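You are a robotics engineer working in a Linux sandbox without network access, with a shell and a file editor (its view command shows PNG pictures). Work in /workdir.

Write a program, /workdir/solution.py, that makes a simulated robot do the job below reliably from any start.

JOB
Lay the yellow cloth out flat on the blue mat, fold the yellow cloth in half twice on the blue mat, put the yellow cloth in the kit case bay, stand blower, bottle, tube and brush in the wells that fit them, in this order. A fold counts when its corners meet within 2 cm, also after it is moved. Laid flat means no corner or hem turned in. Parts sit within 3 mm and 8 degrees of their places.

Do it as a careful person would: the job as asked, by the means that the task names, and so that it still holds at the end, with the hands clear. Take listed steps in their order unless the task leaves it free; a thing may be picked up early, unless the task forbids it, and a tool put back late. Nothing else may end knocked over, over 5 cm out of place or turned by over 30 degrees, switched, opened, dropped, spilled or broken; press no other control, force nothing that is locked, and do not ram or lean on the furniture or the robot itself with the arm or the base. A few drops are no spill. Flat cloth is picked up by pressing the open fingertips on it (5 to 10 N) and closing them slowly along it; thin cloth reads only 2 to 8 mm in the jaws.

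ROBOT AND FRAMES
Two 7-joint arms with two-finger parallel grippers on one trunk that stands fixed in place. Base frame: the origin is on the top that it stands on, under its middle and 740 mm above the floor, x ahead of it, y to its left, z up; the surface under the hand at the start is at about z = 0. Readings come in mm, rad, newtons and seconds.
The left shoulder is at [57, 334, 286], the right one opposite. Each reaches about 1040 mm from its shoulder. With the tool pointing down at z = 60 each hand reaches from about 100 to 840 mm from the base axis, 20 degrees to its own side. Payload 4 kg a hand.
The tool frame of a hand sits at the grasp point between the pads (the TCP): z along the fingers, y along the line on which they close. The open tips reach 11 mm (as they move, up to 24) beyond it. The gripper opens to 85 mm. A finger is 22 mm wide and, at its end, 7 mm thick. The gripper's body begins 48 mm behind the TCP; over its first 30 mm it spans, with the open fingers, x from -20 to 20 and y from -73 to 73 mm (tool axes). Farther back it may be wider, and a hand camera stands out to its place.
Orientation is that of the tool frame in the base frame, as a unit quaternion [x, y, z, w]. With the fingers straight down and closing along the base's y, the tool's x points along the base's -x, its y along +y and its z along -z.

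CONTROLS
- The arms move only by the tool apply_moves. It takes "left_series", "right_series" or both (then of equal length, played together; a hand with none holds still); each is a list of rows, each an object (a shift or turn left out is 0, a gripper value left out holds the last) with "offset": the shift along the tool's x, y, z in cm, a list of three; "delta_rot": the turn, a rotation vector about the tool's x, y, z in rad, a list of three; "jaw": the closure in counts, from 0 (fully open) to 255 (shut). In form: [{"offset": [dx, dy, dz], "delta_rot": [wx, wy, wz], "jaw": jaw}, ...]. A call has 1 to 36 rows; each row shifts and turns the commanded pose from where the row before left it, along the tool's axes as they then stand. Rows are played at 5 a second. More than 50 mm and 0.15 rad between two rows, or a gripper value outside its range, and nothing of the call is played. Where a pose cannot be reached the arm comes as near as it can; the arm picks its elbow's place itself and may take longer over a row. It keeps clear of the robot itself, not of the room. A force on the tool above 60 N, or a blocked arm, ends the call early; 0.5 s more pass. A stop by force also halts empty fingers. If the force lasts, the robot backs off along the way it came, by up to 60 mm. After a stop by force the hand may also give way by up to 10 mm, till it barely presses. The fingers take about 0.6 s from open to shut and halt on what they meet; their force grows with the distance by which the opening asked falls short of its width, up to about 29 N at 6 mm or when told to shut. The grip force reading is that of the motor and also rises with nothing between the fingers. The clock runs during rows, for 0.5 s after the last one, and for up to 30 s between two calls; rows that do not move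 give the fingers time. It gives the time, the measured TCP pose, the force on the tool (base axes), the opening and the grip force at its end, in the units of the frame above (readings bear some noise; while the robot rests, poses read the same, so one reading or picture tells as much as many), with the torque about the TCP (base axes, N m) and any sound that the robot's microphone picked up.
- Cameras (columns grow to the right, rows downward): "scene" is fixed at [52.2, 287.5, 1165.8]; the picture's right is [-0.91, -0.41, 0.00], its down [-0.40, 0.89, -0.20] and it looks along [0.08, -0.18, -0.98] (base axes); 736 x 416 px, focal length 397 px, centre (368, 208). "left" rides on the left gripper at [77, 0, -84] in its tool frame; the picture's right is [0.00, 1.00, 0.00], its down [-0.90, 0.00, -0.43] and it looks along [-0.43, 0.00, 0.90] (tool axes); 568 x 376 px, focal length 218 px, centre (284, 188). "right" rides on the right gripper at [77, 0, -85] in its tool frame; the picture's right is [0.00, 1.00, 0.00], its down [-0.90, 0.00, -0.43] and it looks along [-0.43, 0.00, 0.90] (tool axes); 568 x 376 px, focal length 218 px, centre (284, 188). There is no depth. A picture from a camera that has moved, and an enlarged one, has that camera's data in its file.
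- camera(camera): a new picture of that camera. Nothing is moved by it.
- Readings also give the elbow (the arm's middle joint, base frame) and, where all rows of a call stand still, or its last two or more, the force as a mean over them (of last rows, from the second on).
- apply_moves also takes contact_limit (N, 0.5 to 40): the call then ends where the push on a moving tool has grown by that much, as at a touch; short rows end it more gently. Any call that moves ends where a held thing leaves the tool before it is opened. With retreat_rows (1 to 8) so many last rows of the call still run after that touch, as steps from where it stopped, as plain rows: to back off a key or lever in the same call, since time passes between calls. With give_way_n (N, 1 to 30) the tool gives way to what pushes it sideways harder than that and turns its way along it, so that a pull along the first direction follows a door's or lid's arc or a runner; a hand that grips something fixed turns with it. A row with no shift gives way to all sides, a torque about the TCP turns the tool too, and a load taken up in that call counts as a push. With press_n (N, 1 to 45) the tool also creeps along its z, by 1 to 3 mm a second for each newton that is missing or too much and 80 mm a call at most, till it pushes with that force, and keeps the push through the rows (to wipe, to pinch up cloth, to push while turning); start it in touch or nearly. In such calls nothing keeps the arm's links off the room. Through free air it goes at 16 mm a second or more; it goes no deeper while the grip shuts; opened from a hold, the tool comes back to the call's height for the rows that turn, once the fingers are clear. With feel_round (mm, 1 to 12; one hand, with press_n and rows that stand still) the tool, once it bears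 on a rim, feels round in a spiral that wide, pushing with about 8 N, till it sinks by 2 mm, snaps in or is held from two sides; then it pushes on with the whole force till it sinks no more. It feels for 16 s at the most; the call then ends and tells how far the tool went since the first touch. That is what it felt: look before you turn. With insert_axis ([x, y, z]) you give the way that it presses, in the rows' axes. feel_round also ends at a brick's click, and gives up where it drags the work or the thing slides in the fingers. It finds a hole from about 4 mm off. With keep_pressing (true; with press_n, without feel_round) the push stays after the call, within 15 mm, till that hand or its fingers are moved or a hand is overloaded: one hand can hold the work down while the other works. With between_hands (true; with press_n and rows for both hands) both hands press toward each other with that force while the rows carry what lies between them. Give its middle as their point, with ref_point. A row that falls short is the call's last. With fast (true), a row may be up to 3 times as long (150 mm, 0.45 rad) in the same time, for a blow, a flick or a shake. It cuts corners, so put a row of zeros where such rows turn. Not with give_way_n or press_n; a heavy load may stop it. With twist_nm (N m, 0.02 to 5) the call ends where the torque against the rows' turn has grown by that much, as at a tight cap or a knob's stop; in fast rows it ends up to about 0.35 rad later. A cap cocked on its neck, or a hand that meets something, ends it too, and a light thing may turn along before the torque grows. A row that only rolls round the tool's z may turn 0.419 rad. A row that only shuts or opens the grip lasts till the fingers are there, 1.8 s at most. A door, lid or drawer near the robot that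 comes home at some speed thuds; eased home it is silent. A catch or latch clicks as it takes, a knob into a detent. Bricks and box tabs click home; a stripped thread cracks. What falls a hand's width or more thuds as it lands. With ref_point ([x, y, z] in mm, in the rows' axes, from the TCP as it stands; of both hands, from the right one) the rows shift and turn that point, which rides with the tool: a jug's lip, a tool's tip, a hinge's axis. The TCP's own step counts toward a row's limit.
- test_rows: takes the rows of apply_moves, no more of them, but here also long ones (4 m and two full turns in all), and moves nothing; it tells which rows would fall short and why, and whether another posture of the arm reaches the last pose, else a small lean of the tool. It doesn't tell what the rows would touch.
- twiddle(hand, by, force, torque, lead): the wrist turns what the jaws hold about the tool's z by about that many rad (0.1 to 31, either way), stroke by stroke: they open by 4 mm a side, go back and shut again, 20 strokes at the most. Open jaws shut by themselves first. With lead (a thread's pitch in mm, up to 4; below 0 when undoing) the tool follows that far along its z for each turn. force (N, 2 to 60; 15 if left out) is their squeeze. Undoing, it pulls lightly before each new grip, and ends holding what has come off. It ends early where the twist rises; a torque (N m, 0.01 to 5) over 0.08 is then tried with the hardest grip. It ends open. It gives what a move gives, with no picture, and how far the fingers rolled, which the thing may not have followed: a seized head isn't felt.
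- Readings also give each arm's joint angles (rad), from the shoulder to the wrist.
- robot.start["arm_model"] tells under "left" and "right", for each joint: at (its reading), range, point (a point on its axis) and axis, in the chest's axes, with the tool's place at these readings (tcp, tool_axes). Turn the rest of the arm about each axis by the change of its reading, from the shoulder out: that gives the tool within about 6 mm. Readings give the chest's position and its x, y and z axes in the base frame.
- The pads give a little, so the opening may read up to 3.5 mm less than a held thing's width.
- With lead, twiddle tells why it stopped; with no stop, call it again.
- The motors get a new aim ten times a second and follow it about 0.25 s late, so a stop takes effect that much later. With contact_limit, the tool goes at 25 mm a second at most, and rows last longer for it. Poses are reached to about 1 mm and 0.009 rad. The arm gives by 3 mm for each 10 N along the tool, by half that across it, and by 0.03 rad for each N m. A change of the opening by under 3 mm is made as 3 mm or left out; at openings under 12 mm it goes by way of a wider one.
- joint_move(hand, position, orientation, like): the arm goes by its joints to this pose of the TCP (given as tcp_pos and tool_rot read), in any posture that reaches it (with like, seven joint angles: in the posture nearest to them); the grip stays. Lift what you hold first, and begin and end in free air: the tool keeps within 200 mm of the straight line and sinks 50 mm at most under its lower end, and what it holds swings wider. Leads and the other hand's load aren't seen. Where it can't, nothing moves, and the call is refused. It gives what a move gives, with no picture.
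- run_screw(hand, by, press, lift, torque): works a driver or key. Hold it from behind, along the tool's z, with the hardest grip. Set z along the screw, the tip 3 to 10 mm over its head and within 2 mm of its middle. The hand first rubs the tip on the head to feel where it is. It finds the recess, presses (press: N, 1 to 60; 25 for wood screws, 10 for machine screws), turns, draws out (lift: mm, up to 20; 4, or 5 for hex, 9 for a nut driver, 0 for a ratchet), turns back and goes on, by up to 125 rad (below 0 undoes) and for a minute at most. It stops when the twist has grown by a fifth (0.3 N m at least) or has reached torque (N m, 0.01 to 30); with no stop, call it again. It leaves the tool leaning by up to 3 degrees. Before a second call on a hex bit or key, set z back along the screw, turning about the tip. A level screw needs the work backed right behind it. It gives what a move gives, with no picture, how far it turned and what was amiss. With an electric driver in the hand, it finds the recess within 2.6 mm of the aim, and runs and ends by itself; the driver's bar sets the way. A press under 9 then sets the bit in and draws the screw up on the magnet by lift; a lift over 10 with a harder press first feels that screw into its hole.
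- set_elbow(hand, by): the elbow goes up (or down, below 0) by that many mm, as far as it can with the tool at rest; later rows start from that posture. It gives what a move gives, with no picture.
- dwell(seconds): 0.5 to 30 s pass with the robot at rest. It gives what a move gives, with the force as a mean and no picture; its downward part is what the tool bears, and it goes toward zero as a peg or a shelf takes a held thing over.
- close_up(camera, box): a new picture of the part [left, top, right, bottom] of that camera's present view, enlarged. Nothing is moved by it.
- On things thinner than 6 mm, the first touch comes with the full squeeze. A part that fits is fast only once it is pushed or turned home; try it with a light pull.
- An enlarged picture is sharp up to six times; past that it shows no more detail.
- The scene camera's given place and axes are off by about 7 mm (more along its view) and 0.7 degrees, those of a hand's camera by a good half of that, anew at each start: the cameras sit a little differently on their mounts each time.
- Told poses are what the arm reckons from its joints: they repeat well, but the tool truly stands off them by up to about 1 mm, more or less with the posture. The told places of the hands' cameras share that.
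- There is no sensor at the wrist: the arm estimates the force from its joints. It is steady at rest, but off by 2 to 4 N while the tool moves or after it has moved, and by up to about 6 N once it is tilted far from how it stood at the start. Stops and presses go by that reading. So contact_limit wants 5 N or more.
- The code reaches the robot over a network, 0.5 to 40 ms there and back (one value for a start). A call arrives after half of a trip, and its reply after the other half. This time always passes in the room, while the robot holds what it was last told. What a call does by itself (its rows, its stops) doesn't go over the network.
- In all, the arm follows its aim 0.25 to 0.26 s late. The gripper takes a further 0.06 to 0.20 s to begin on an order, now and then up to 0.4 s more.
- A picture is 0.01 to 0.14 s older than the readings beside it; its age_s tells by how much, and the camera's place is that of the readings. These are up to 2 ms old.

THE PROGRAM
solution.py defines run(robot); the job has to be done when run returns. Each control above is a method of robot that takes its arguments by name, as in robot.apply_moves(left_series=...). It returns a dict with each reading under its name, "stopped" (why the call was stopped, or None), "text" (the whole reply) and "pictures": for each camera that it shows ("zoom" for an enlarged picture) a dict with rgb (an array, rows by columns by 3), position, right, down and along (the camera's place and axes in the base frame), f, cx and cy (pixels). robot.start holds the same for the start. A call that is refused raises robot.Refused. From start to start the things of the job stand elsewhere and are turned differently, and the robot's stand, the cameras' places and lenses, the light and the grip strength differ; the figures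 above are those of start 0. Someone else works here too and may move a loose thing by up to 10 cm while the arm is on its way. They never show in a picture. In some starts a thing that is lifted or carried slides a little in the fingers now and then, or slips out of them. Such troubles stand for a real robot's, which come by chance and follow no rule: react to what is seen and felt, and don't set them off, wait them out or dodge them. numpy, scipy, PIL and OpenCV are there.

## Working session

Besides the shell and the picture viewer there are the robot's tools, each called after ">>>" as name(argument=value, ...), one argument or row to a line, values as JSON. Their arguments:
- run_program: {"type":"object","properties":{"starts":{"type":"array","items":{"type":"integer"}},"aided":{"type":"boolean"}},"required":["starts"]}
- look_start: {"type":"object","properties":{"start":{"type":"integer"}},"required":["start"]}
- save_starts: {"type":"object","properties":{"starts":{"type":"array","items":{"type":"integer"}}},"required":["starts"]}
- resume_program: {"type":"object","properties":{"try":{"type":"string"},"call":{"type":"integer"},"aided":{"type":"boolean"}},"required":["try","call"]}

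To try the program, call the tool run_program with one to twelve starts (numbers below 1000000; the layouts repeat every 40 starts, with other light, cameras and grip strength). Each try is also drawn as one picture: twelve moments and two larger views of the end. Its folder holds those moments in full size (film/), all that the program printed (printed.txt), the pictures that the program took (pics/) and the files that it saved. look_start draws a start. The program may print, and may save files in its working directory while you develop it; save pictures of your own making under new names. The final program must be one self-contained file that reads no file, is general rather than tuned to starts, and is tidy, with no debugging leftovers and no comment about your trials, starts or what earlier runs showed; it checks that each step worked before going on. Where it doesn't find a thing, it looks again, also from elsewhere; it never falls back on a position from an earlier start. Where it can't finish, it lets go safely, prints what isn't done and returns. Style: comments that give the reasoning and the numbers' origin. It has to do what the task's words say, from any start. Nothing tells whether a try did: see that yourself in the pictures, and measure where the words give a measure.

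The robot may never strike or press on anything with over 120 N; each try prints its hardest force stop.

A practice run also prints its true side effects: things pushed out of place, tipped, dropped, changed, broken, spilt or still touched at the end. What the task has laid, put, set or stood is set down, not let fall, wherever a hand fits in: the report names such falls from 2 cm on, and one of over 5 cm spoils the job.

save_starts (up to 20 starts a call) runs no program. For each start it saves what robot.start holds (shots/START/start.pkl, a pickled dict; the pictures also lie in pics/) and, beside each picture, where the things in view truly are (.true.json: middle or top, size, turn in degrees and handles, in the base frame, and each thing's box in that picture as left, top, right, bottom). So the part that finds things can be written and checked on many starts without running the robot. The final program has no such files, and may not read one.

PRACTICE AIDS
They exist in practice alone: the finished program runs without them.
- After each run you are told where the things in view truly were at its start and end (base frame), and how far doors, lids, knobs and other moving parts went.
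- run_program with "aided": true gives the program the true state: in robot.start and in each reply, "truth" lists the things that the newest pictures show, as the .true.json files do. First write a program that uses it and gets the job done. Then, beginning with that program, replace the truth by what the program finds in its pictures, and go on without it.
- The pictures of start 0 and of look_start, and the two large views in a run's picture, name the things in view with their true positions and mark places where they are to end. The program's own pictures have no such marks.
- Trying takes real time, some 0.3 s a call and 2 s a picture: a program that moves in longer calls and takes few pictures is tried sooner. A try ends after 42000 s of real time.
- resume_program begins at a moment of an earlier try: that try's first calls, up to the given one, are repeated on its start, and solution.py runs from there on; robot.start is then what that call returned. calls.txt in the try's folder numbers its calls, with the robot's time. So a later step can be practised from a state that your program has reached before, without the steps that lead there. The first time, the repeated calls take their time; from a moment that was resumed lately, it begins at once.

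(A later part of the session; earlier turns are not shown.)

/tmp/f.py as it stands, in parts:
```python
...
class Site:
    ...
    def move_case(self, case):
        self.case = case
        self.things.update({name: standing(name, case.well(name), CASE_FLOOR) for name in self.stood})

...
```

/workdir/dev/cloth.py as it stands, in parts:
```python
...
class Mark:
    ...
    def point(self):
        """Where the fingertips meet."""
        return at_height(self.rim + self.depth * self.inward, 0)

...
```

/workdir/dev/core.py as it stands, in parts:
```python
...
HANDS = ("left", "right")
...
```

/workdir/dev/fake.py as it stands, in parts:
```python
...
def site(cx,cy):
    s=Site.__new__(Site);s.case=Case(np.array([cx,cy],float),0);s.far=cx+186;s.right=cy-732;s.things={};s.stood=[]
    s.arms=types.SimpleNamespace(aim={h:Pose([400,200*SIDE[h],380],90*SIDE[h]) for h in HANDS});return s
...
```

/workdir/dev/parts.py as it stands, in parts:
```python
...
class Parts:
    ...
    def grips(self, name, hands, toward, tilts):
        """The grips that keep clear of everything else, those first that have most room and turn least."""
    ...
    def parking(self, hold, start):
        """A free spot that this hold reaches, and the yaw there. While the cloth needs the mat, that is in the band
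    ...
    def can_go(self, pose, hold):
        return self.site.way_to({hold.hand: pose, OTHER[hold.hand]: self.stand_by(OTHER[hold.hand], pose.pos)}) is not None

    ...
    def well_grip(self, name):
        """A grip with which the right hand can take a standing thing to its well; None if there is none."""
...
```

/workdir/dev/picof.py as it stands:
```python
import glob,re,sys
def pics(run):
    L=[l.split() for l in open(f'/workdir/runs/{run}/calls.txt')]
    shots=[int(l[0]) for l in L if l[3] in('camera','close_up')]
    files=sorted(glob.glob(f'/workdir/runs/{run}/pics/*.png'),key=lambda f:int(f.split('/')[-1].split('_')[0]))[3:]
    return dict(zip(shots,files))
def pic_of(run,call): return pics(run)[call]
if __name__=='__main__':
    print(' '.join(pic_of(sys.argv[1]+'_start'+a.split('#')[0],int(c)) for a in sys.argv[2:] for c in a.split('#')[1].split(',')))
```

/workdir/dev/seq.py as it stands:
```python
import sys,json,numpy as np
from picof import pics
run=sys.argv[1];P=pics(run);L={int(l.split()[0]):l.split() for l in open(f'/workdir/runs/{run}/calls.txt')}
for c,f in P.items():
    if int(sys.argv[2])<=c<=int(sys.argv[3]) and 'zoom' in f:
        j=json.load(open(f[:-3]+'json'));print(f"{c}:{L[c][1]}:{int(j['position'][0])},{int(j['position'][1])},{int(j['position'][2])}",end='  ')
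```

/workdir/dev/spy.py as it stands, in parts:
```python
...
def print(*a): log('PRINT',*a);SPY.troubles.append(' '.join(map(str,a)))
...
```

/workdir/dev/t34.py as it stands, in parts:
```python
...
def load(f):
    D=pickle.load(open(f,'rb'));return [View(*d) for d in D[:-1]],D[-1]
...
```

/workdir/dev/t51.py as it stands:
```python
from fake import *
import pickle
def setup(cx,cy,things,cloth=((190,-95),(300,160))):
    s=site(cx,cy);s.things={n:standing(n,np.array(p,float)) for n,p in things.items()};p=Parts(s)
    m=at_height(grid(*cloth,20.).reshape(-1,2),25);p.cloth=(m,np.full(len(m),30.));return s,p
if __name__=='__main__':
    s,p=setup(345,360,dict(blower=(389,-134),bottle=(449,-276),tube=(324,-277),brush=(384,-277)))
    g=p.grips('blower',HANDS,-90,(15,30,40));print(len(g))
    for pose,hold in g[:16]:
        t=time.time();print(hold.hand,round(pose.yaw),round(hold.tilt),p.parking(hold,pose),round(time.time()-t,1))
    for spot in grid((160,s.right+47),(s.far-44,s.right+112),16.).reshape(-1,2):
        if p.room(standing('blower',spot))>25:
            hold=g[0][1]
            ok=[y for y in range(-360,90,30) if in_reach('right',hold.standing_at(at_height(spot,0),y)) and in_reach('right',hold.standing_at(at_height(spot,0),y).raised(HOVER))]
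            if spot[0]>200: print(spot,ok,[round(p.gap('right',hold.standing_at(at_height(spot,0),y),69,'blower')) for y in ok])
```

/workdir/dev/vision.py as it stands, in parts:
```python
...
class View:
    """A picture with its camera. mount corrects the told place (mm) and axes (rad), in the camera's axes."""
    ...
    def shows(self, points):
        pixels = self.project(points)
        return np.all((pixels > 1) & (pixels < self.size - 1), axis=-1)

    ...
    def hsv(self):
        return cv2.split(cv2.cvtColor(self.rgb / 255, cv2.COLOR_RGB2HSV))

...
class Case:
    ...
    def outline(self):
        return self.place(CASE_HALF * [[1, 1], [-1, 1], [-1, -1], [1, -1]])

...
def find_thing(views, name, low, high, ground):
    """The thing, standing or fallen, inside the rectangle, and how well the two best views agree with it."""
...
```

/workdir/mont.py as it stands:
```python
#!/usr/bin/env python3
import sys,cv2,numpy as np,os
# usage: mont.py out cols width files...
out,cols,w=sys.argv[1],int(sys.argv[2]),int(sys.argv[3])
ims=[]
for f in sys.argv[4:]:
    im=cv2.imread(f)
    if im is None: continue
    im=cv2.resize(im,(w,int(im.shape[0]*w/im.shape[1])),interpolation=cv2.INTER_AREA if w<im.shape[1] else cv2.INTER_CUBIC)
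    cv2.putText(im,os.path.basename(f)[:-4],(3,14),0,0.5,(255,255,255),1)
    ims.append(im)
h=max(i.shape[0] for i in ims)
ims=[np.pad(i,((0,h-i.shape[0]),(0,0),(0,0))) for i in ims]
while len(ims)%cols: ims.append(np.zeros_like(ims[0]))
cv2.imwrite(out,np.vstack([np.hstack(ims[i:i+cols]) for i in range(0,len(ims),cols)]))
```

View /workdir/pics/a.png

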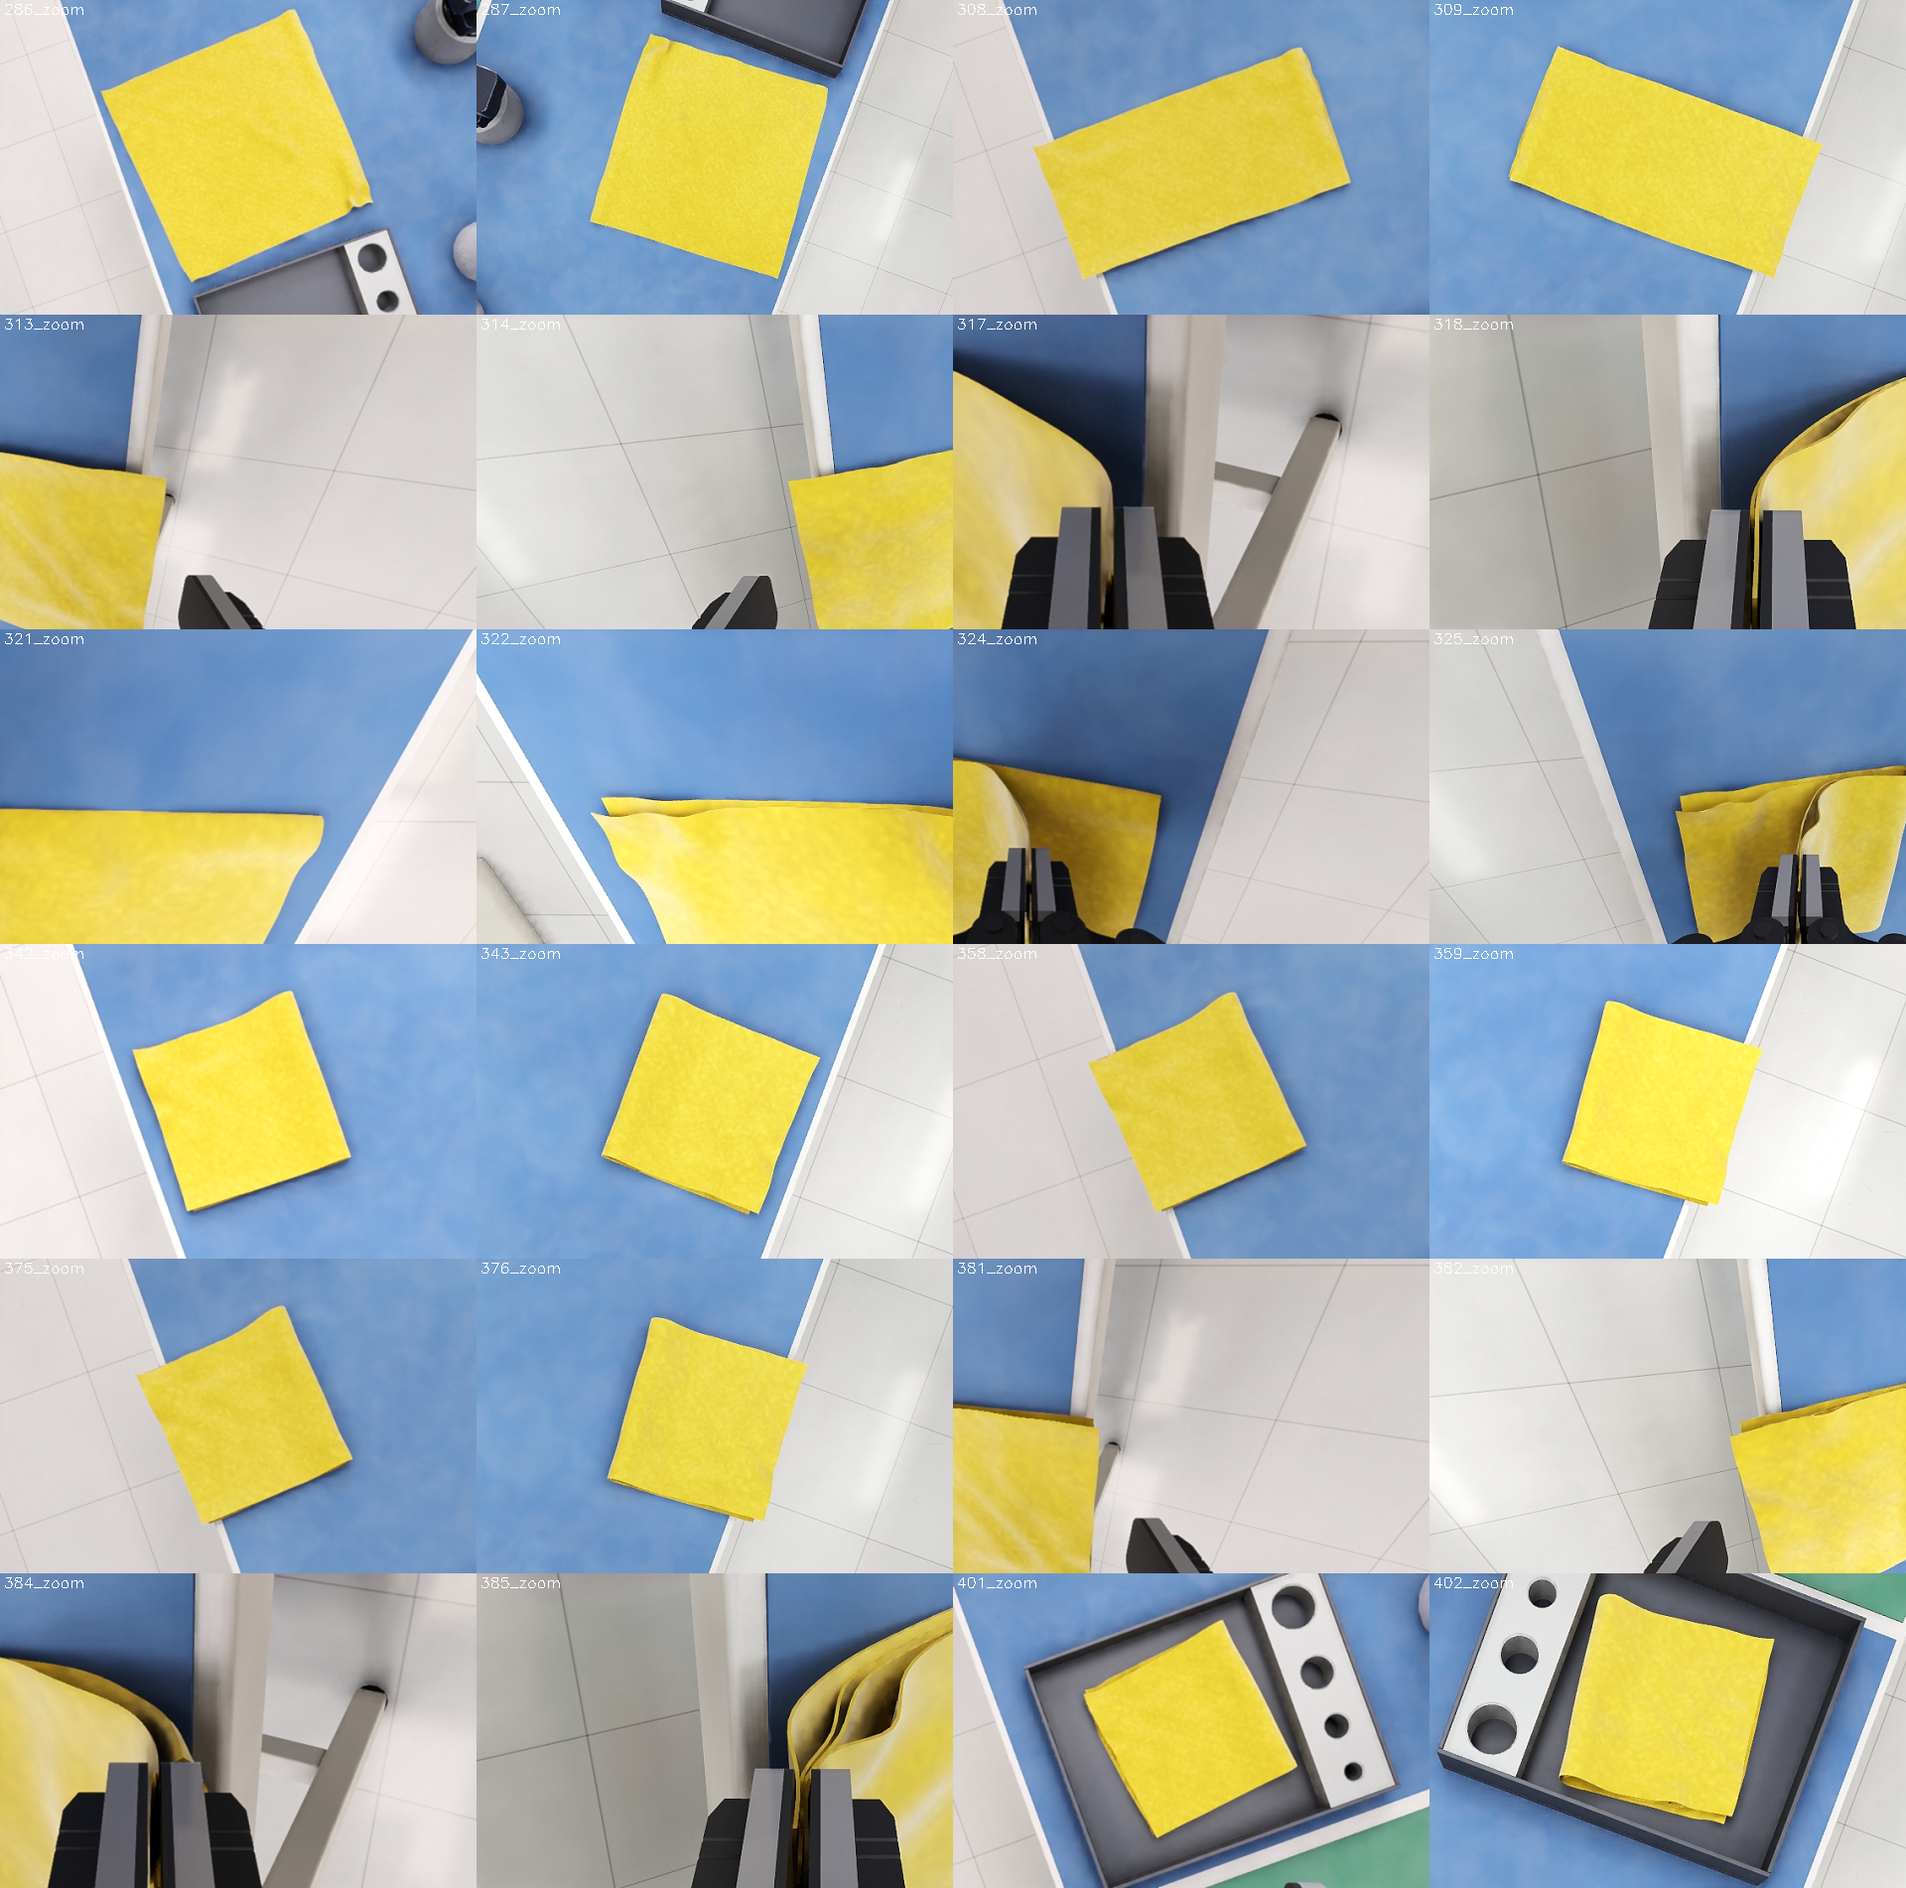

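```bash
cd /workdir; cat dev/lib3.py | head -30; for f in runs/06[0-4]*/log.txt; do echo "== $f"; grep -E " shut|STAGE [234]" $f | sed -E 's/ top .*open [0-9.]+//; s/\[\[.*\]\]//' | cut -c1-110; done | head -230
```

```text
def variant():
    import fcntl
    with open('/workdir/dev/state/queue','r+') as f:
        fcntl.flock(f,fcntl.LOCK_EX);L=f.read().strip().split('\n');f.seek(0);f.truncate();f.write('\n'.join(L[1:])+'\n')
    v=eval('dict('+L[0]+')');log('VARIANT',v,time.strftime('%X'));return v
SHOTS=[]
def shot(s,hand,box=None,w=500):
    v=s.eyes.look(hand,box) if box is not None else s.eyes.look(hand)
    im=v.picture['rgb'];im=cv2.resize(im,(w,w*376//568),interpolation=cv2.INTER_AREA)
    SHOTS.append(im);rows=[SHOTS[i:i+2]+[im*0]*(2-len(SHOTS[i:i+2])) for i in range(0,len(SHOTS),2)]
    cv2.imwrite('side.png',np.vstack([np.hstack(r) for r in rows])[...,::-1]);return v
def arc_pinch(c,poses,opening,slide=(0,0),to=0,step=5,depth=None):
    depth=PRESS if depth is None else depth
    P=lambda w:{h:p.moved(at_height(-np.asarray(slide)*w/opening,-(depth[h] if isinstance(depth,dict) else depth))+(tip_reach(0)-tip_reach(w))*p.axes[:,2]) for h,p in poses.items()}
    a=c.arms;a.go(Step(shifted(P(opening),z=13),speed=120),Step(P(opening),speed=30),Step(rows=2))
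    log('F',[R0(a.force(h)) for h in poses],[R0(a.readings[h+'_wrist_torque'],2) for h in poses],'z',R0([(a.pose(h).pos+tip_reach(opening)*a.pose(h).axes[:,2]-tips_of(poses[h]))[2] for h in poses],2),'lean',[R0(a.pose(h).lean-poses[h].lean,2) for h in poses])
    a.go(*(Step(P(w),dict.fromkeys(poses,w)) for w in np.linspace(opening,to,int((opening-to)/step)+1)[1:]),Step(rows=2),Step(shifted(P(to),z=7),speed=30),Step(rows=2))
    log('pinch',[a.width(h) for h in poses]);return {h:a.width(h) for h in poses}
def cached_look(c,key):
    f=f'/workdir/dev/state/outline_{key}.pkl'
    if os.path.exists(f):
        o=Outline.__new__(Outline);o.__dict__.update(pickle.load(open(f,'rb')));return o
    o=c.look();pickle.dump({k:getattr(o,k) for k in('mask','low','z','area','line','middle')},open(f,'wb'));return o
def both(s,tag,hands=HANDS):
    for h in hands: shot(s,h,w=400)
    SPY.peek();log(tag,SPY.cloth(),SPY.spreadof(),R0(tips_of(s.arms.pose('left'))),[s.arms.width(h) for h in HANDS])

def VAR(): return int(SPY.start['pictures']['scene']['position'].sum()*10)%3
def keep_view(v,*a):
    pickle.dump(((v.camera,dict(v.picture),SITE.eyes.mounts[v.camera]),a,SPY.truth.get('yellow cloth')),open(f'c{SPY.n:03d}.pkl','wb'))
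== runs/060_start0/log.txt
#296 434s STAGE 2  MISS1 9
#318 455s STAGE 2  MISS1 9
#340 476s STAGE 2  MISS1 9
#362 498s STAGE 2  MISS1 9
== runs/060_start100/log.txt
#239 343s STAGE 2  MISS1 9
#249 356s shut  MISS1 18 [543,67,6] [2.0, 2.4]
#278 389s STAGE 3  MISS1 13 MISS2 19
#293 412s shut  MISS1 10 MISS2 13 [544,54,6] [5.2, 3.2]
#309 441s STAGE 4  MISS1 10 MISS2 12
== runs/060_start140/log.txt
#182 259s STAGE 2  MISS1 5
#192 272s shut  MISS1 4 [541,64,5] [2.3, 2.3]
#221 304s STAGE 3  MISS1 3 MISS2 5
#236 326s shut  MISS1 5 MISS2 9 [541,56,5] [3.1, 3.1]
#254 358s STAGE 4  MISS1 4 MISS2 5
== runs/060_start15/log.txt
== runs/060_start16/log.txt
#206 321s STAGE 2  MISS1 8
#216 334s shut  MISS1 7 [544,64,5] [2.0, 2.4]
#245 366s STAGE 3  MISS1 4 MISS2 10
#260 389s shut  MISS1 7 MISS2 40 [544,66,6] [8.4, 2.8]
== runs/060_start17/log.txt
#249 333s STAGE 2  MISS1 14
#259 346s shut  MISS1 6 [542,67,6] [2.4, 1.9]
#288 378s STAGE 3  MISS1 9 MISS2 12
#303 400s shut  MISS1 22 MISS2 46 [542,63,6] [2.7, 3.5]
== runs/060_start20/log.txt
#226 337s STAGE 2  MISS1 5
#236 350s shut  MISS1 6 [541,66,6] [2.0, 2.0]
#265 382s STAGE 3  MISS1 9 MISS2 10
#280 405s shut  MISS1 9 MISS2 35 [542,68,7] [3.3, 3.6]
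#298 436s STAGE 4  MISS1 10 MISS2 21
== runs/060_start23/log.txt
#232 337s STAGE 2  MISS1 9
#242 350s shut  MISS1 11 [543,68,6] [2.3, 2.0]
#271 383s STAGE 3  MISS1 7 MISS2 10
#286 405s shut  MISS1 10 MISS2 16 [542,63,6] [2.6, 3.3]
== runs/060_start40/log.txt
== runs/060_start60/log.txt
== runs/060_start66/log.txt
#278 374s STAGE 2  MISS1 11
#288 387s shut  MISS1 10 [541,74,6] [2.4, 2.4]
== runs/060_start80/log.txt
#231 319s STAGE 2  MISS1 13
#241 332s shut  MISS1 15 [543,75,5] [2.3, 2.3]
#273 366s STAGE 3  MISS1 15 MISS2 15
#288 388s shut  MISS1 12 MISS2 26 [543,72,6] [3.2, 4.1]
#304 414s STAGE 4  MISS1 12 MISS2 13
== runs/061_start41/log.txt
#519 809s STAGE 2  MISS1 7
#529 822s shut  MISS1 8 [543,59,6] [2.3, 2.8]
#558 859s STAGE 3  MISS1 7 MISS2 12
#575 878s STAGE 3  MISS1 8 MISS2 12
#593 900s STAGE 3  MISS1 7 MISS2 12
#603 913s shut  MISS1 8 MISS2 10 [543,71,6] [3.2, 3.7]
#622 945s STAGE 4  MISS1 5 MISS2 8
== runs/061_start42/log.txt
#244 333s STAGE 2  MISS1 7
#254 346s shut  MISS1 8 [491,62,6] [2.0, 2.0]
#283 383s STAGE 3  MISS1 9 MISS2 10
#301 407s STAGE 3  MISS1 9 MISS2 9
#318 425s STAGE 3  MISS1 10 MISS2 10
#329 440s shut  MISS1 11 MISS2 15 [491,55,6] [2.9, 4.0]
#350 478s STAGE 4  MISS1 7 MISS2 7
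== runs/061_start43/log.txt
#304 481s STAGE 2  MISS1 15
#320 512s shut  MISS1 6 [543,62,6] [2.0, 2.0]
#349 549s STAGE 3  MISS1 6 MISS2 10
#367 572s STAGE 3  MISS1 8 MISS2 15
#377 585s shut  MISS1 7 MISS2 9 [542,48,6] [2.8, 3.5]
#398 623s STAGE 4  MISS1 7 MISS2 13
== runs/061_start44/log.txt
#266 383s STAGE 2  MISS1 4
#276 396s shut  MISS1 4 [542,59,6] [2.3, 2.3]
#307 440s STAGE 3  MISS1 4 MISS2 8
#324 459s STAGE 3  MISS1 4 MISS2 8
#336 478s shut  MISS1 3 MISS2 8 [542,66,7] [2.6, 2.6]
#357 516s STAGE 4  MISS1 5 MISS2 8
== runs/061_start45/log.txt
#370 633s STAGE 2  MISS1 11
#380 646s shut  MISS1 11 [493,57,7] [2.0, 2.5]
#409 683s STAGE 3  MISS1 4 MISS2 8
#427 708s STAGE 3  MISS1 4 MISS2 8
#444 726s STAGE 3  MISS1 5 MISS2 9
#454 739s shut  MISS1 10 MISS2 14 [494,63,6] [3.2, 2.8]
#475 777s STAGE 4  MISS1 4 MISS2 8
== runs/061_start46/log.txt
#254 355s STAGE 2  MISS1 6
#264 368s shut  MISS1 6 [543,77,6] [2.9, 2.4]
#295 410s STAGE 3  MISS1 6 MISS2 12
#312 429s STAGE 3  MISS1 6 MISS2 12
#330 450s STAGE 3  MISS1 6 MISS2 12
#341 466s shut  MISS1 12 MISS2 17 [542,51,5] [2.9, 2.9]
#360 497s STAGE 4  
== runs/061_start47/log.txt
#266 399s STAGE 2  MISS1 9
#276 412s shut  MISS1 9 [493,58,7] [2.5, 2.5]
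#305 449s STAGE 3  MISS1 8 MISS2 13
#323 474s STAGE 3  MISS1 7 MISS2 13
#340 492s STAGE 3  MISS1 8 MISS2 13
#350 505s shut  MISS1 5 MISS2 11 [493,66,6] [3.2, 4.3]
#371 543s STAGE 4  MISS1 5 MISS2 10
== runs/061_start48/log.txt
#409 666s STAGE 2  MISS1 9
#419 678s shut  MISS1 10 [542,62,7] [2.0, 2.0]
#451 716s STAGE 3  MISS1 9 MISS2 14
#468 734s STAGE 3  MISS1 9 MISS2 14
#485 751s STAGE 3  MISS1 9 MISS2 14
#496 767s shut  MISS1 8 MISS2 10 [543,69,10] [2.8, 3.2]
#518 805s STAGE 4  MISS1 9 MISS2 14
== runs/061_start49/log.txt
#378 610s STAGE 2  MISS1 8
#388 623s shut  MISS1 5 [541,58,6] [2.3, 2.0]
#417 659s STAGE 3  MISS1 6 MISS2 10
#434 678s STAGE 3  MISS1 6 MISS2 10
#445 693s shut  MISS1 4 MISS2 11 [542,66,7] [2.6, 2.6]
#466 730s STAGE 4  MISS1 4 MISS2 9
== runs/061_start50/log.txt
#218 298s STAGE 2  MISS1 4
#228 310s shut  MISS1 4 [544,62,7] [1.9, 1.9]
#259 351s STAGE 3  MISS1 8 MISS2 9
#277 374s STAGE 3  MISS1 7 MISS2 9
#295 394s STAGE 3  MISS1 8 MISS2 9
#306 410s shut  MISS1 10 MISS2 10 [544,63,8] [2.8, 2.8]
#327 448s STAGE 4  MISS1 7 MISS2 8
== runs/061_start51/log.txt
#294 431s STAGE 2  MISS1 9
#304 444s shut  MISS1 6 [543,60,7] [2.1, 2.1]
#335 487s STAGE 3  MISS1 8 MISS2 14
#352 505s STAGE 3  MISS1 8 MISS2 15
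#363 521s shut  MISS1 5 MISS2 15 [543,68,6] [2.9, 3.6]
#382 552s STAGE 4  MISS1 6 MISS2 13
== runs/061_start52/log.txt
#224 288s STAGE 2  MISS1 7
#234 300s shut  MISS1 8 [542,61,6] [2.0, 3.5]
#263 336s STAGE 3  MISS1 8 MISS2 8
#280 354s STAGE 3  MISS1 9 MISS2 9
#298 374s STAGE 3  MISS1 8 MISS2 8
#308 387s shut  MISS1 10 MISS2 14 [542,64,6] [3.5, 2.9]
#329 422s STAGE 4  
== runs/062_start46/log.txt
#28 467s shut  MISS1 6 MISS2 11 [544,53,6] [2.9, 2.9]
#88 520s shut  MISS1 6 MISS2 11 [544,54,6] [3.2, 3.2]
== runs/063_start46/log.txt
== runs/064_start53/log.txt
#339 505s STAGE 2  MISS1 13
#349 519s shut  MISS1 21 [537,58,30] [2.3, 2.3]
#385 562s STAGE 3  MISS1 11 MISS2 16
#403 585s STAGE 3  MISS1 12 MISS2 17
#414 601s shut  MISS1 16 MISS2 16 [538,58,30] [2.9, 3.2]
#437 643s STAGE 4  MISS1 9 MISS2 17
== runs/064_start54/log.txt
== runs/064_start55/log.txt
#395 617s STAGE 2  MISS1 29
#417 638s STAGE 2  MISS1 29
#439 658s STAGE 2  MISS1 29
#461 680s STAGE 2  MISS1 29
== runs/064_start56/log.txt
#290 460s STAGE 2  MISS1 10
#300 474s shut  MISS1 6 [535,58,30] [2.0, 2.0]
#335 512s STAGE 3  MISS1 9 MISS2 14
#352 531s STAGE 3  MISS1 9 MISS2 20
#363 548s shut  MISS1 5 MISS2 11 [536,78,30] [3.2, 2.9]
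#386 584s STAGE 4  MISS1 9 MISS2 13
== runs/064_start57/log.txt
#254 378s STAGE 2  MISS1 8
#264 392s shut  MISS1 14 [536,62,30] [2.1, 6.5]
#297 434s STAGE 3  MISS1 12 MISS2 16
#315 456s STAGE 3  MISS1 13 MISS2 16
#326 472s shut  MISS1 15 MISS2 16 [537,59,30] [3.2, 8.4]
#595 903s STAGE 2  MISS1 9
#605 917s shut  MISS1 10 [536,79,29] [8.7, 2.1]
#645 962s STAGE 3  MISS1 13 MISS2 13
#663 985s STAGE 3  MISS1 13 MISS2 13
#681 1007s STAGE 3  MISS1 12 MISS2 13
#692 1023s shut  MISS1 17 MISS2 19 [538,66,30] [2.9, 2.9]
#715 1064s STAGE 4  MISS1 12 MISS2 15
== runs/064_start58/log.txt
== runs/064_start59/log.txt
#546 891s STAGE 2  MISS1 12
#556 905s shut  MISS1 13 [536,61,30] [2.0, 2.0]
#589 946s STAGE 3  MISS1 10 MISS2 13
#607 969s STAGE 3  MISS1 10 MISS2 16
#618 986s shut  MISS1 21 MISS2 27 [537,54,30] [2.8, 3.2]
#641 1025s STAGE 4  MISS1 9 MISS2 14
== runs/064_start62/log.txt
#340 530s STAGE 2  MISS1 8
#350 544s shut  MISS1 5 [537,64,30] [2.5, 2.5]
#381 580s STAGE 3  MISS1 4 MISS2 7
#398 598s STAGE 3  MISS1 5 MISS2 12
#409 615s shut  MISS1 21 MISS2 28 [537,75,30] [3.2, 4.3]
#432 651s STAGE 4  MISS1 10 MISS2 11
== runs/064_start63/log.txt
#210 299s STAGE 2  MISS1 12
#220 313s shut  MISS1 13 [536,62,30] [2.0, 2.0]
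#256 355s STAGE 3  MISS1 8 MISS2 8
#274 378s STAGE 3  MISS1 9 MISS2 11
#285 394s shut  MISS1 8 MISS2 10 [536,68,30] [3.2, 2.9]
#308 434s STAGE 4  MISS1 7 MISS2 10
== runs/064_start64/log.txt
#235 331s STAGE 2  MISS1 7
#245 345s shut  MISS1 5 [537,62,30] [2.3, 2.3]
#278 386s STAGE 3  MISS1 9 MISS2 9
#295 405s STAGE 3  MISS1 9 MISS2 13
#307 423s shut  MISS1 11 MISS2 28 [537,75,30] [3.1, 3.6]
#330 460s STAGE 4  MISS1 5 MISS2 13
== runs/064_start65/log.txt
#398 628s STAGE 2  MISS1 4
#408 641s shut  MISS1 4 [537,62,30] [2.4, 2.1]
#441 681s STAGE 3  MISS1 3 MISS2 12
#459 704s STAGE 3  MISS1 5 MISS2 14
== runs/064_start67/log.txt
```

```bash
cd /workdir/dev; cat > t53.py <<'EOF'
from t51 import *
s,p=setup(345,360,dict(bottle=(314,190),tube=(302,-334),brush=(170,-242)))
p.cloth=None;s.stood=['blower'];s.move_case(s.case);s.arms.can_follow=lambda *a:True
s.arms.jaw={h:85 for h in HANDS}
print('well',p.well_grip('bottle'))
g=p.grips('bottle',HANDS,-90,(15,30,40));print(len(g))
for pose,hold in g[:40]:
    t=time.time();print(hold.hand,round(pose.yaw),round(hold.tilt),p.parking(hold,pose),p.can_go(pose,hold),round(time.time()-t,1))
EOF
python3 t53.py; awk '{printf "%s:%s:%s ", $1,$2,substr($4,1,3)}' ../runs/065_start39/calls.txt | tr ' ' '\n' | sed -n '775,900p' | tr '\n' ' '
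```

```text
well (Pose(pos=array([314., 190.,  52.]), yaw=-60.000000000000014, lean=array([  7.        , -12.12435565])), Hold(hand='right', name='bottle', tilt=14.0, height=np.float64(52.0), miss=np.float64(-1.7188056425061516e-15)))
81
right -90 15 (array([ 320., -133.]), -89.99999999999999) True 0.2
right -105 15 (array([ 320., -133.]), -104.99999999999994) True 0.2
right -75 15 (array([ 320., -133.]), -75.00000000000003) True 0.2
right -120 15 (array([ 320., -133.]), -120.00000000000001) True 0.2
right -60 15 (array([ 320., -133.]), -59.99999999999993) True 0.2
right -135 15 (array([ 336., -133.]), -135.00000000000006) True 0.1
right -45 15 (array([ 320., -133.]), -44.99999999999994) True 0.2
right -150 15 (array([ 336., -133.]), -150.0) True 0.2
right -30 15 (array([ 320., -133.]), -29.99999999999997) True 0.2
right -90 30 (array([ 352., -133.]), -89.99999999999997) True 0.2
right -165 15 (array([ 320., -133.]), -165.0) True 0.2
right -15 15 (array([ 320., -133.]), -15.000000000000028) True 0.2
right -75 30 (array([ 320., -133.]), -75.00000000000006) True 0.2
right 0 15 (array([ 320., -133.]), 2.842170943040401e-14) True 0.2
right -180 15 (array([ 320., -133.]), -180.00000000000003) True 0.2
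right -105 30 (array([ 384., -133.]), -105.00000000000006) True 0.2
right 15 15 (array([ 320., -133.]), -15.0) True 0.2
right -195 15 (array([ 320., -133.]), -195.0) True 0.2
right -120 30 (array([ 432., -133.]), -120.0) True 0.2
right -60 30 (array([ 320., -133.]), -60.0) True 0.2
right -45 30 (array([ 320., -133.]), -45.00000000000006) True 0.2
right -135 30 (array([ 464., -133.]), -134.99999999999997) True 0.3
right 30 15 (array([ 320., -133.]), -1.4210854715202004e-14) True 0.2
right -210 15 (array([ 320., -133.]), -210.0) True 0.2
right -90 40 (array([ 400., -133.]), -89.99999999999994) True 0.2
right 45 15 (array([ 320., -133.]), -15.0) True 0.2
right -225 15 (array([ 320., -133.]), -225.0) True 0.2
right -150 30 (array([ 432., -133.]), -180.0) True 0.2
right -30 30 (array([ 320., -133.]), -29.999999999999943) True 0.2
right -75 40 (array([ 352., -133.]), -75.0) True 0.2
right -15 30 (array([ 320., -133.]), -15.000000000000028) True 0.2
right -240 15 (array([ 320., -133.]), -239.99999999999997) True 0.2
right -165 30 (array([ 368., -133.]), -195.00000000000003) True 0.2
right -60 40 (array([ 320., -133.]), -60.0) True 0.2
right -255 15 (array([ 320., -133.]), -255.0) True 0.2
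right -180 30 (array([ 432., -133.]), -180.0) True 0.2
right 0 30 (array([ 320., -133.]), 2.842170943040401e-14) True 0.2
right -45 40 (array([ 320., -133.]), -45.00000000000006) True 0.2
right -135 40 (array([ 448., -133.]), -105.0) True 0.3
right 15 30 (array([ 320., -133.]), -15.0) True 0.2
775:1239.5:app 776:1247.2:app 777:1247.2:clo 778:1247.2:clo 779:1251.1:app 780:1251.1:clo 781:1251.2:clo 782:1253.5:app 783:1257.3:app 784:1261.5:app 785:1261.5:tes 786:1269.1:app 787:1269.1:cam 788:1269.1:cam 789:1269.4:tes 790:1272.1:app 791:1272.1:clo 792:1272.1:clo 793:1272.1:tes 794:1274.0:app 795:1274.0:clo 796:1274.1:clo 797:1274.1:tes 798:1278.6:app 799:1283.2:app 800:1283.2:tes 801:1287.9:app 802:1287.9:cam 803:1287.9:cam 804:1288.1:tes 805:1290.8:app 806:1290.8:clo 807:1290.8:clo 808:1290.9:tes 809:1292.8:app 810:1292.8:clo 811:1292.8:clo 812:1295.3:joi 813:1295.3:tes 814:1302.0:app 815:1302.0:tes 816:1302.0:clo 817:1302.0:clo 818:1308.8:app 819:1308.8:clo 820:1308.8:clo 821:1316.7:app 822:1320.5:app 823:1323.7:app 824:1327.7:app 825:1330.5:app 826:1334.0:joi 827:1334.0:tes 828:1340.5:app 829:1340.5:cam 830:1340.5:cam 831:1340.7:tes 832:1343.0:app 833:1343.0:clo 834:1343.0:clo 835:1343.0:tes 836:1345.1:app 837:1345.1:clo 838:1345.1:clo 839:1345.2:tes 840:1348.1:app 841:1348.1:cam 842:1348.1:cam 843:1348.2:clo 844:1348.2:clo 845:1348.3:clo 846:1348.3:clo 847:1348.5:clo 848:1348.8:clo 849:1348.8:clo 850:1349.0:tes 851:1349.0:tes 852:1349.0:tes 853:1351.5:app 854:1351.5:clo 855:1353.4:app 856:1356.8:app 857:1356.8:cam 858:1361.0:app 859:1368.7:app 860:1373.6:app 861:1373.6:clo 862:1373.7:cam 863:1375.6:app 864:1377.5:app 865:1379.2:app 866:1383.3:app 867:1383.3:clo 868:1383.5:tes 869:1383.5:tes 870:1383.5:tes 871:1388.7:app 872:1388.7:clo 873:1390.7:app 874:1393.2:app 875:1393.2:clo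 876:1396.7:app 877:1404.4:app 878:1407.5:app 879:1409.6:app 880:1411.1:app 881:1411.1:tes 882:1414.2:app 883:1414.2:cam 884:1414.3:clo 885:1414.3:tes 886:1417.6:app 887:1417.6:cam 888:1417.6:cam 889:1417.8:clo 890:1418.1:clo 891:1418.3:clo 892:1418.4:clo 893:1419.8:app 894:1420.5:app 895:1423.7:joi 896:1423.7:tes 897:1427.0:app 898:1427.0:cam 899:1427.0:clo 900:1427.1:tes 
```

```bash
cd /workdir; python3 mont.py pics/a.png 4 480 $(python3 dev/picof.py 065 39#872,875,883,884,887,888,889,890,891,892,898,899); cat dev/off.py; cd dev; python3 seq.py 065_start39 880 930
```

```text
import json,cv2,numpy as np,glob
def load(f):
    f=f[:-4] if f.endswith('.png') else f
    p={k:(np.array(v,float) if isinstance(v,list) else v) for k,v in json.load(open(f+'.json')).items()}
    p['rgb']=cv2.imread(f+'.png')[...,::-1].copy();return p
def truth(s): return {t['name']:t for t in json.load(open(f'/workdir/shots/{s}/pics/000_scene.true.json'))['things']}
def proj(p,P):
    d=np.asarray(P,float)-p['position'];z=d@p['along']
    return np.stack([p['cx']+p['f']*(d@p['right'])/z,p['cy']+p['f']*(d@p['down'])/z],-1)
def samp(p,P):
    m=proj(p,P).astype(np.float32)-.5
    return cv2.remap(p['rgb'],m[...,0],m[...,1],cv2.INTER_CUBIC)
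def save(name,im): cv2.imwrite('/workdir/pics/'+name+'.png',np.ascontiguousarray(im[...,::-1]))
def tile(ims,cols):
    h=max(i.shape[0] for i in ims);w=max(i.shape[1] for i in ims)
    ims=[np.pad(i,((0,h-i.shape[0]),(0,w-i.shape[1]),(0,0))) for i in ims]
    while len(ims)%cols: ims.append(np.zeros_like(ims[0]))
    return np.vstack([np.hstack(ims[i:i+cols]) for i in range(0,len(ims),cols)])
def code(*names):
    g={'__name__':'__main__'}
    exec('\n'.join(open(f'/workdir/dev/{n}.py').read() for n in names),g);return g
def draw_outline(G,o,half=190,scale=1.5,k=0,centre=None):
    c=o.middle if centre is None else centre
    pts=G['grid'](c-half,c+half,1/scale)[::-1,::-1]
    im=np.ascontiguousarray(samp(dict(position=o.views[k].position,right=o.views[k].axes[:,0],down=o.views[k].axes[:,1],along=o.views[k].axes[:,2],f=o.views[k].f,cx=o.views[k].centre[0],cy=o.views[k].centre[1],rgb=o.views[k].picture['rgb']),G['at_height'](pts,1)))
    px=lambda p:tuple(int(round(v)) for v in((pts[0,0]-p)*scale)[::-1])
    for p in o.line[::2]: cv2.circle(im,px(p),0,(255,255,255),1)
    for q in o.corners:
        good=abs(q.angle-90)<15
        for e in(q.before,q.after): cv2.line(im,px(e.start),px(e.end),(255,0,0) if good else (0,255,0),1)
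        cv2.putText(im,f'{q.angle:.0f} {q.before.length:.0f}/{q.after.length:.0f}',px(q.tip),0,.4,(255,255,255),1)
    return im,px
884:1414.3:369,450,499  889:1417.8:425,20,489  890:1418.1:425,20,489  891:1418.3:425,20,489  892:1418.4:368,-305,488  899:1427.0:370,451,500  904:1430.6:427,19,489  905:1430.8:366,-305,488  906:1431.0:427,19,489  907:1431.0:366,-305,488  913:1436.5:369,451,499  918:1440.0:428,20,489  919:1440.3:428,20,489  920:1440.3:367,-304,489  921:1440.6:428,20,489  922:1440.6:367,-304,489  928:1446.1:368,450,499  
```

View /workdir/pics/a.png

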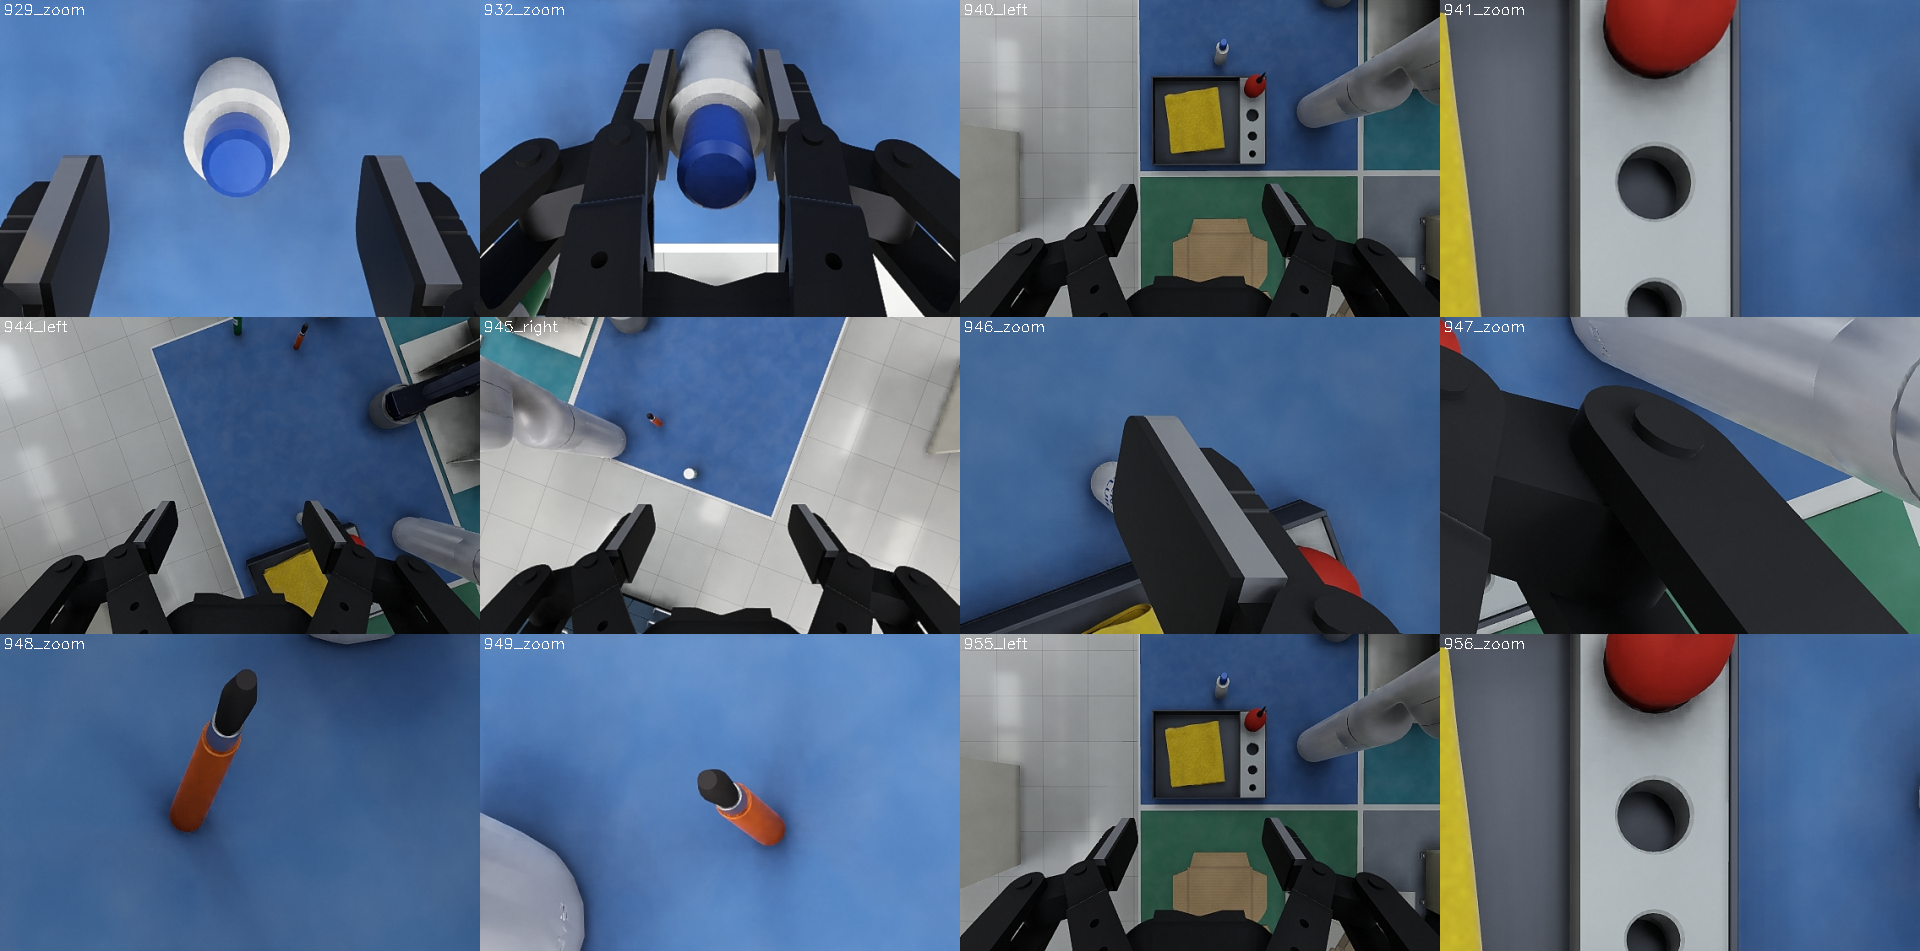

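```bash
cd /workdir/dev; cat > t54.py <<'EOF'
from fake import *
from picof import pics
P=pics('065_start39');s=site(345,360)
def V(c,cam,hue={}):
    v=View(cam,load(P[c]),np.zeros(6),hue.get(cam))
    if cam not in hue: hue[cam]=v.mat_hue=float(np.median(v.hsv[0][v.blue]))
    return v
low,high=np.array([10.0,s.right]),np.array([s.far,s.case.outline()[:,1].max()+20])
if __name__=='__main__':
  for whole,close in (((887,888),(889,890,891,892)),((902,903),(904,905,906,907))):
    views=[V(whole[0],'left'),V(whole[1],'right')]
    for name in ('bottle','tube','brush'):
        t,sc=find_thing(views,name,low,high,s.case.ground)
        print(name,t and (np.round(t.foot),np.round(t.axis,2)),round(sc,2))
        if t is None: continue
        for c in close:
            v=V(c,'left' if load(P[c])['position'][1]>-100 else 'right');spot=t.point(40)[:2]
            if v.shows(t.point(40)):
                t2,s2=find_thing([v],name,spot-60,spot+60,s.case.ground);print('    ',c,t2 and (np.round(t2.foot),np.round(t2.axis,2)),round(s2,2))
EOF
python3 t54.py; grep -h -o "'[a-z]*': ('[^)]*)" ../runs/0[3-6]*/log.txt | awk -F, '{split($1,a,"'"'"'"); print a[2], $4, $5}' | sort | uniq -c | awk '{k=$2" "$3; if(!(k in m)){m[k]=$4} ; n[k]+=$1; if($4<0.62) lo[k]=lo[k]" "$4"x"$1} END{for(k in n) print k,n[k],lo[k]}'
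```

```text
bottle (array([275., 154.,  15.]), array([-0.34,  0.94,  0.  ])) 0.51
     889 (array([275., 155.,  15.]), array([-0.34,  0.94,  0.  ])) 0.5
tube (array([ 304., -330.,    0.]), array([0., 0., 1.])) 0.62
brush (array([ 172., -239.,    0.]), array([0., 0., 1.])) 0.45
     891 (array([ 170., -244.,    0.]), array([0., 0., 1.])) 0.73
     892 (array([ 171., -237.,    0.]), array([0., 0., 1.])) 0.85
bottle (array([ 17., -48.,  15.]), array([0.46, 0.89, 0.  ])) 0.51
tube (array([ 304., -330.,    0.]), array([0., 0., 1.])) 0.65
     905 (array([ 303., -330.,    0.]), array([0., 0., 1.])) 0.95
brush (array([ 172., -241.,    0.]), array([0., 0., 1.])) 0.48
     906 (array([ 169., -245.,    0.]), array([0., 0., 1.])) 0.81
     907 (array([ 172., -237.,    0.]), array([0., 0., 1.])) 0.84
brush False 20  0.59x2 0.6x2 0.61x2
bottle True 180  0.58x1 0.6x2 0.61x1
bottle False 18  0.39x1 0.42x1 0.44x2 0.47x1 0.48x1 0.51x4 0.52x2 0.53x5 0.54x1
brush True 226  0.33x1 0.35x2 0.36x2 0.37x1 0.6x1 0.61x2
tube True 222  0.08x1 0.09x2 0.1x1 0.14x2 0.15x1 0.19x1 0.21x1 0.23x1 0.24x2 0.25x4 0.26x2 0.27x1 0.28x1 0.3x5 0.61x1
tube False 14  0.42x1 0.52x2 0.53x3 0.54x1 0.56x1 0.57x1
blower True 178  0.08x1 0.15x1 0.5x1
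```

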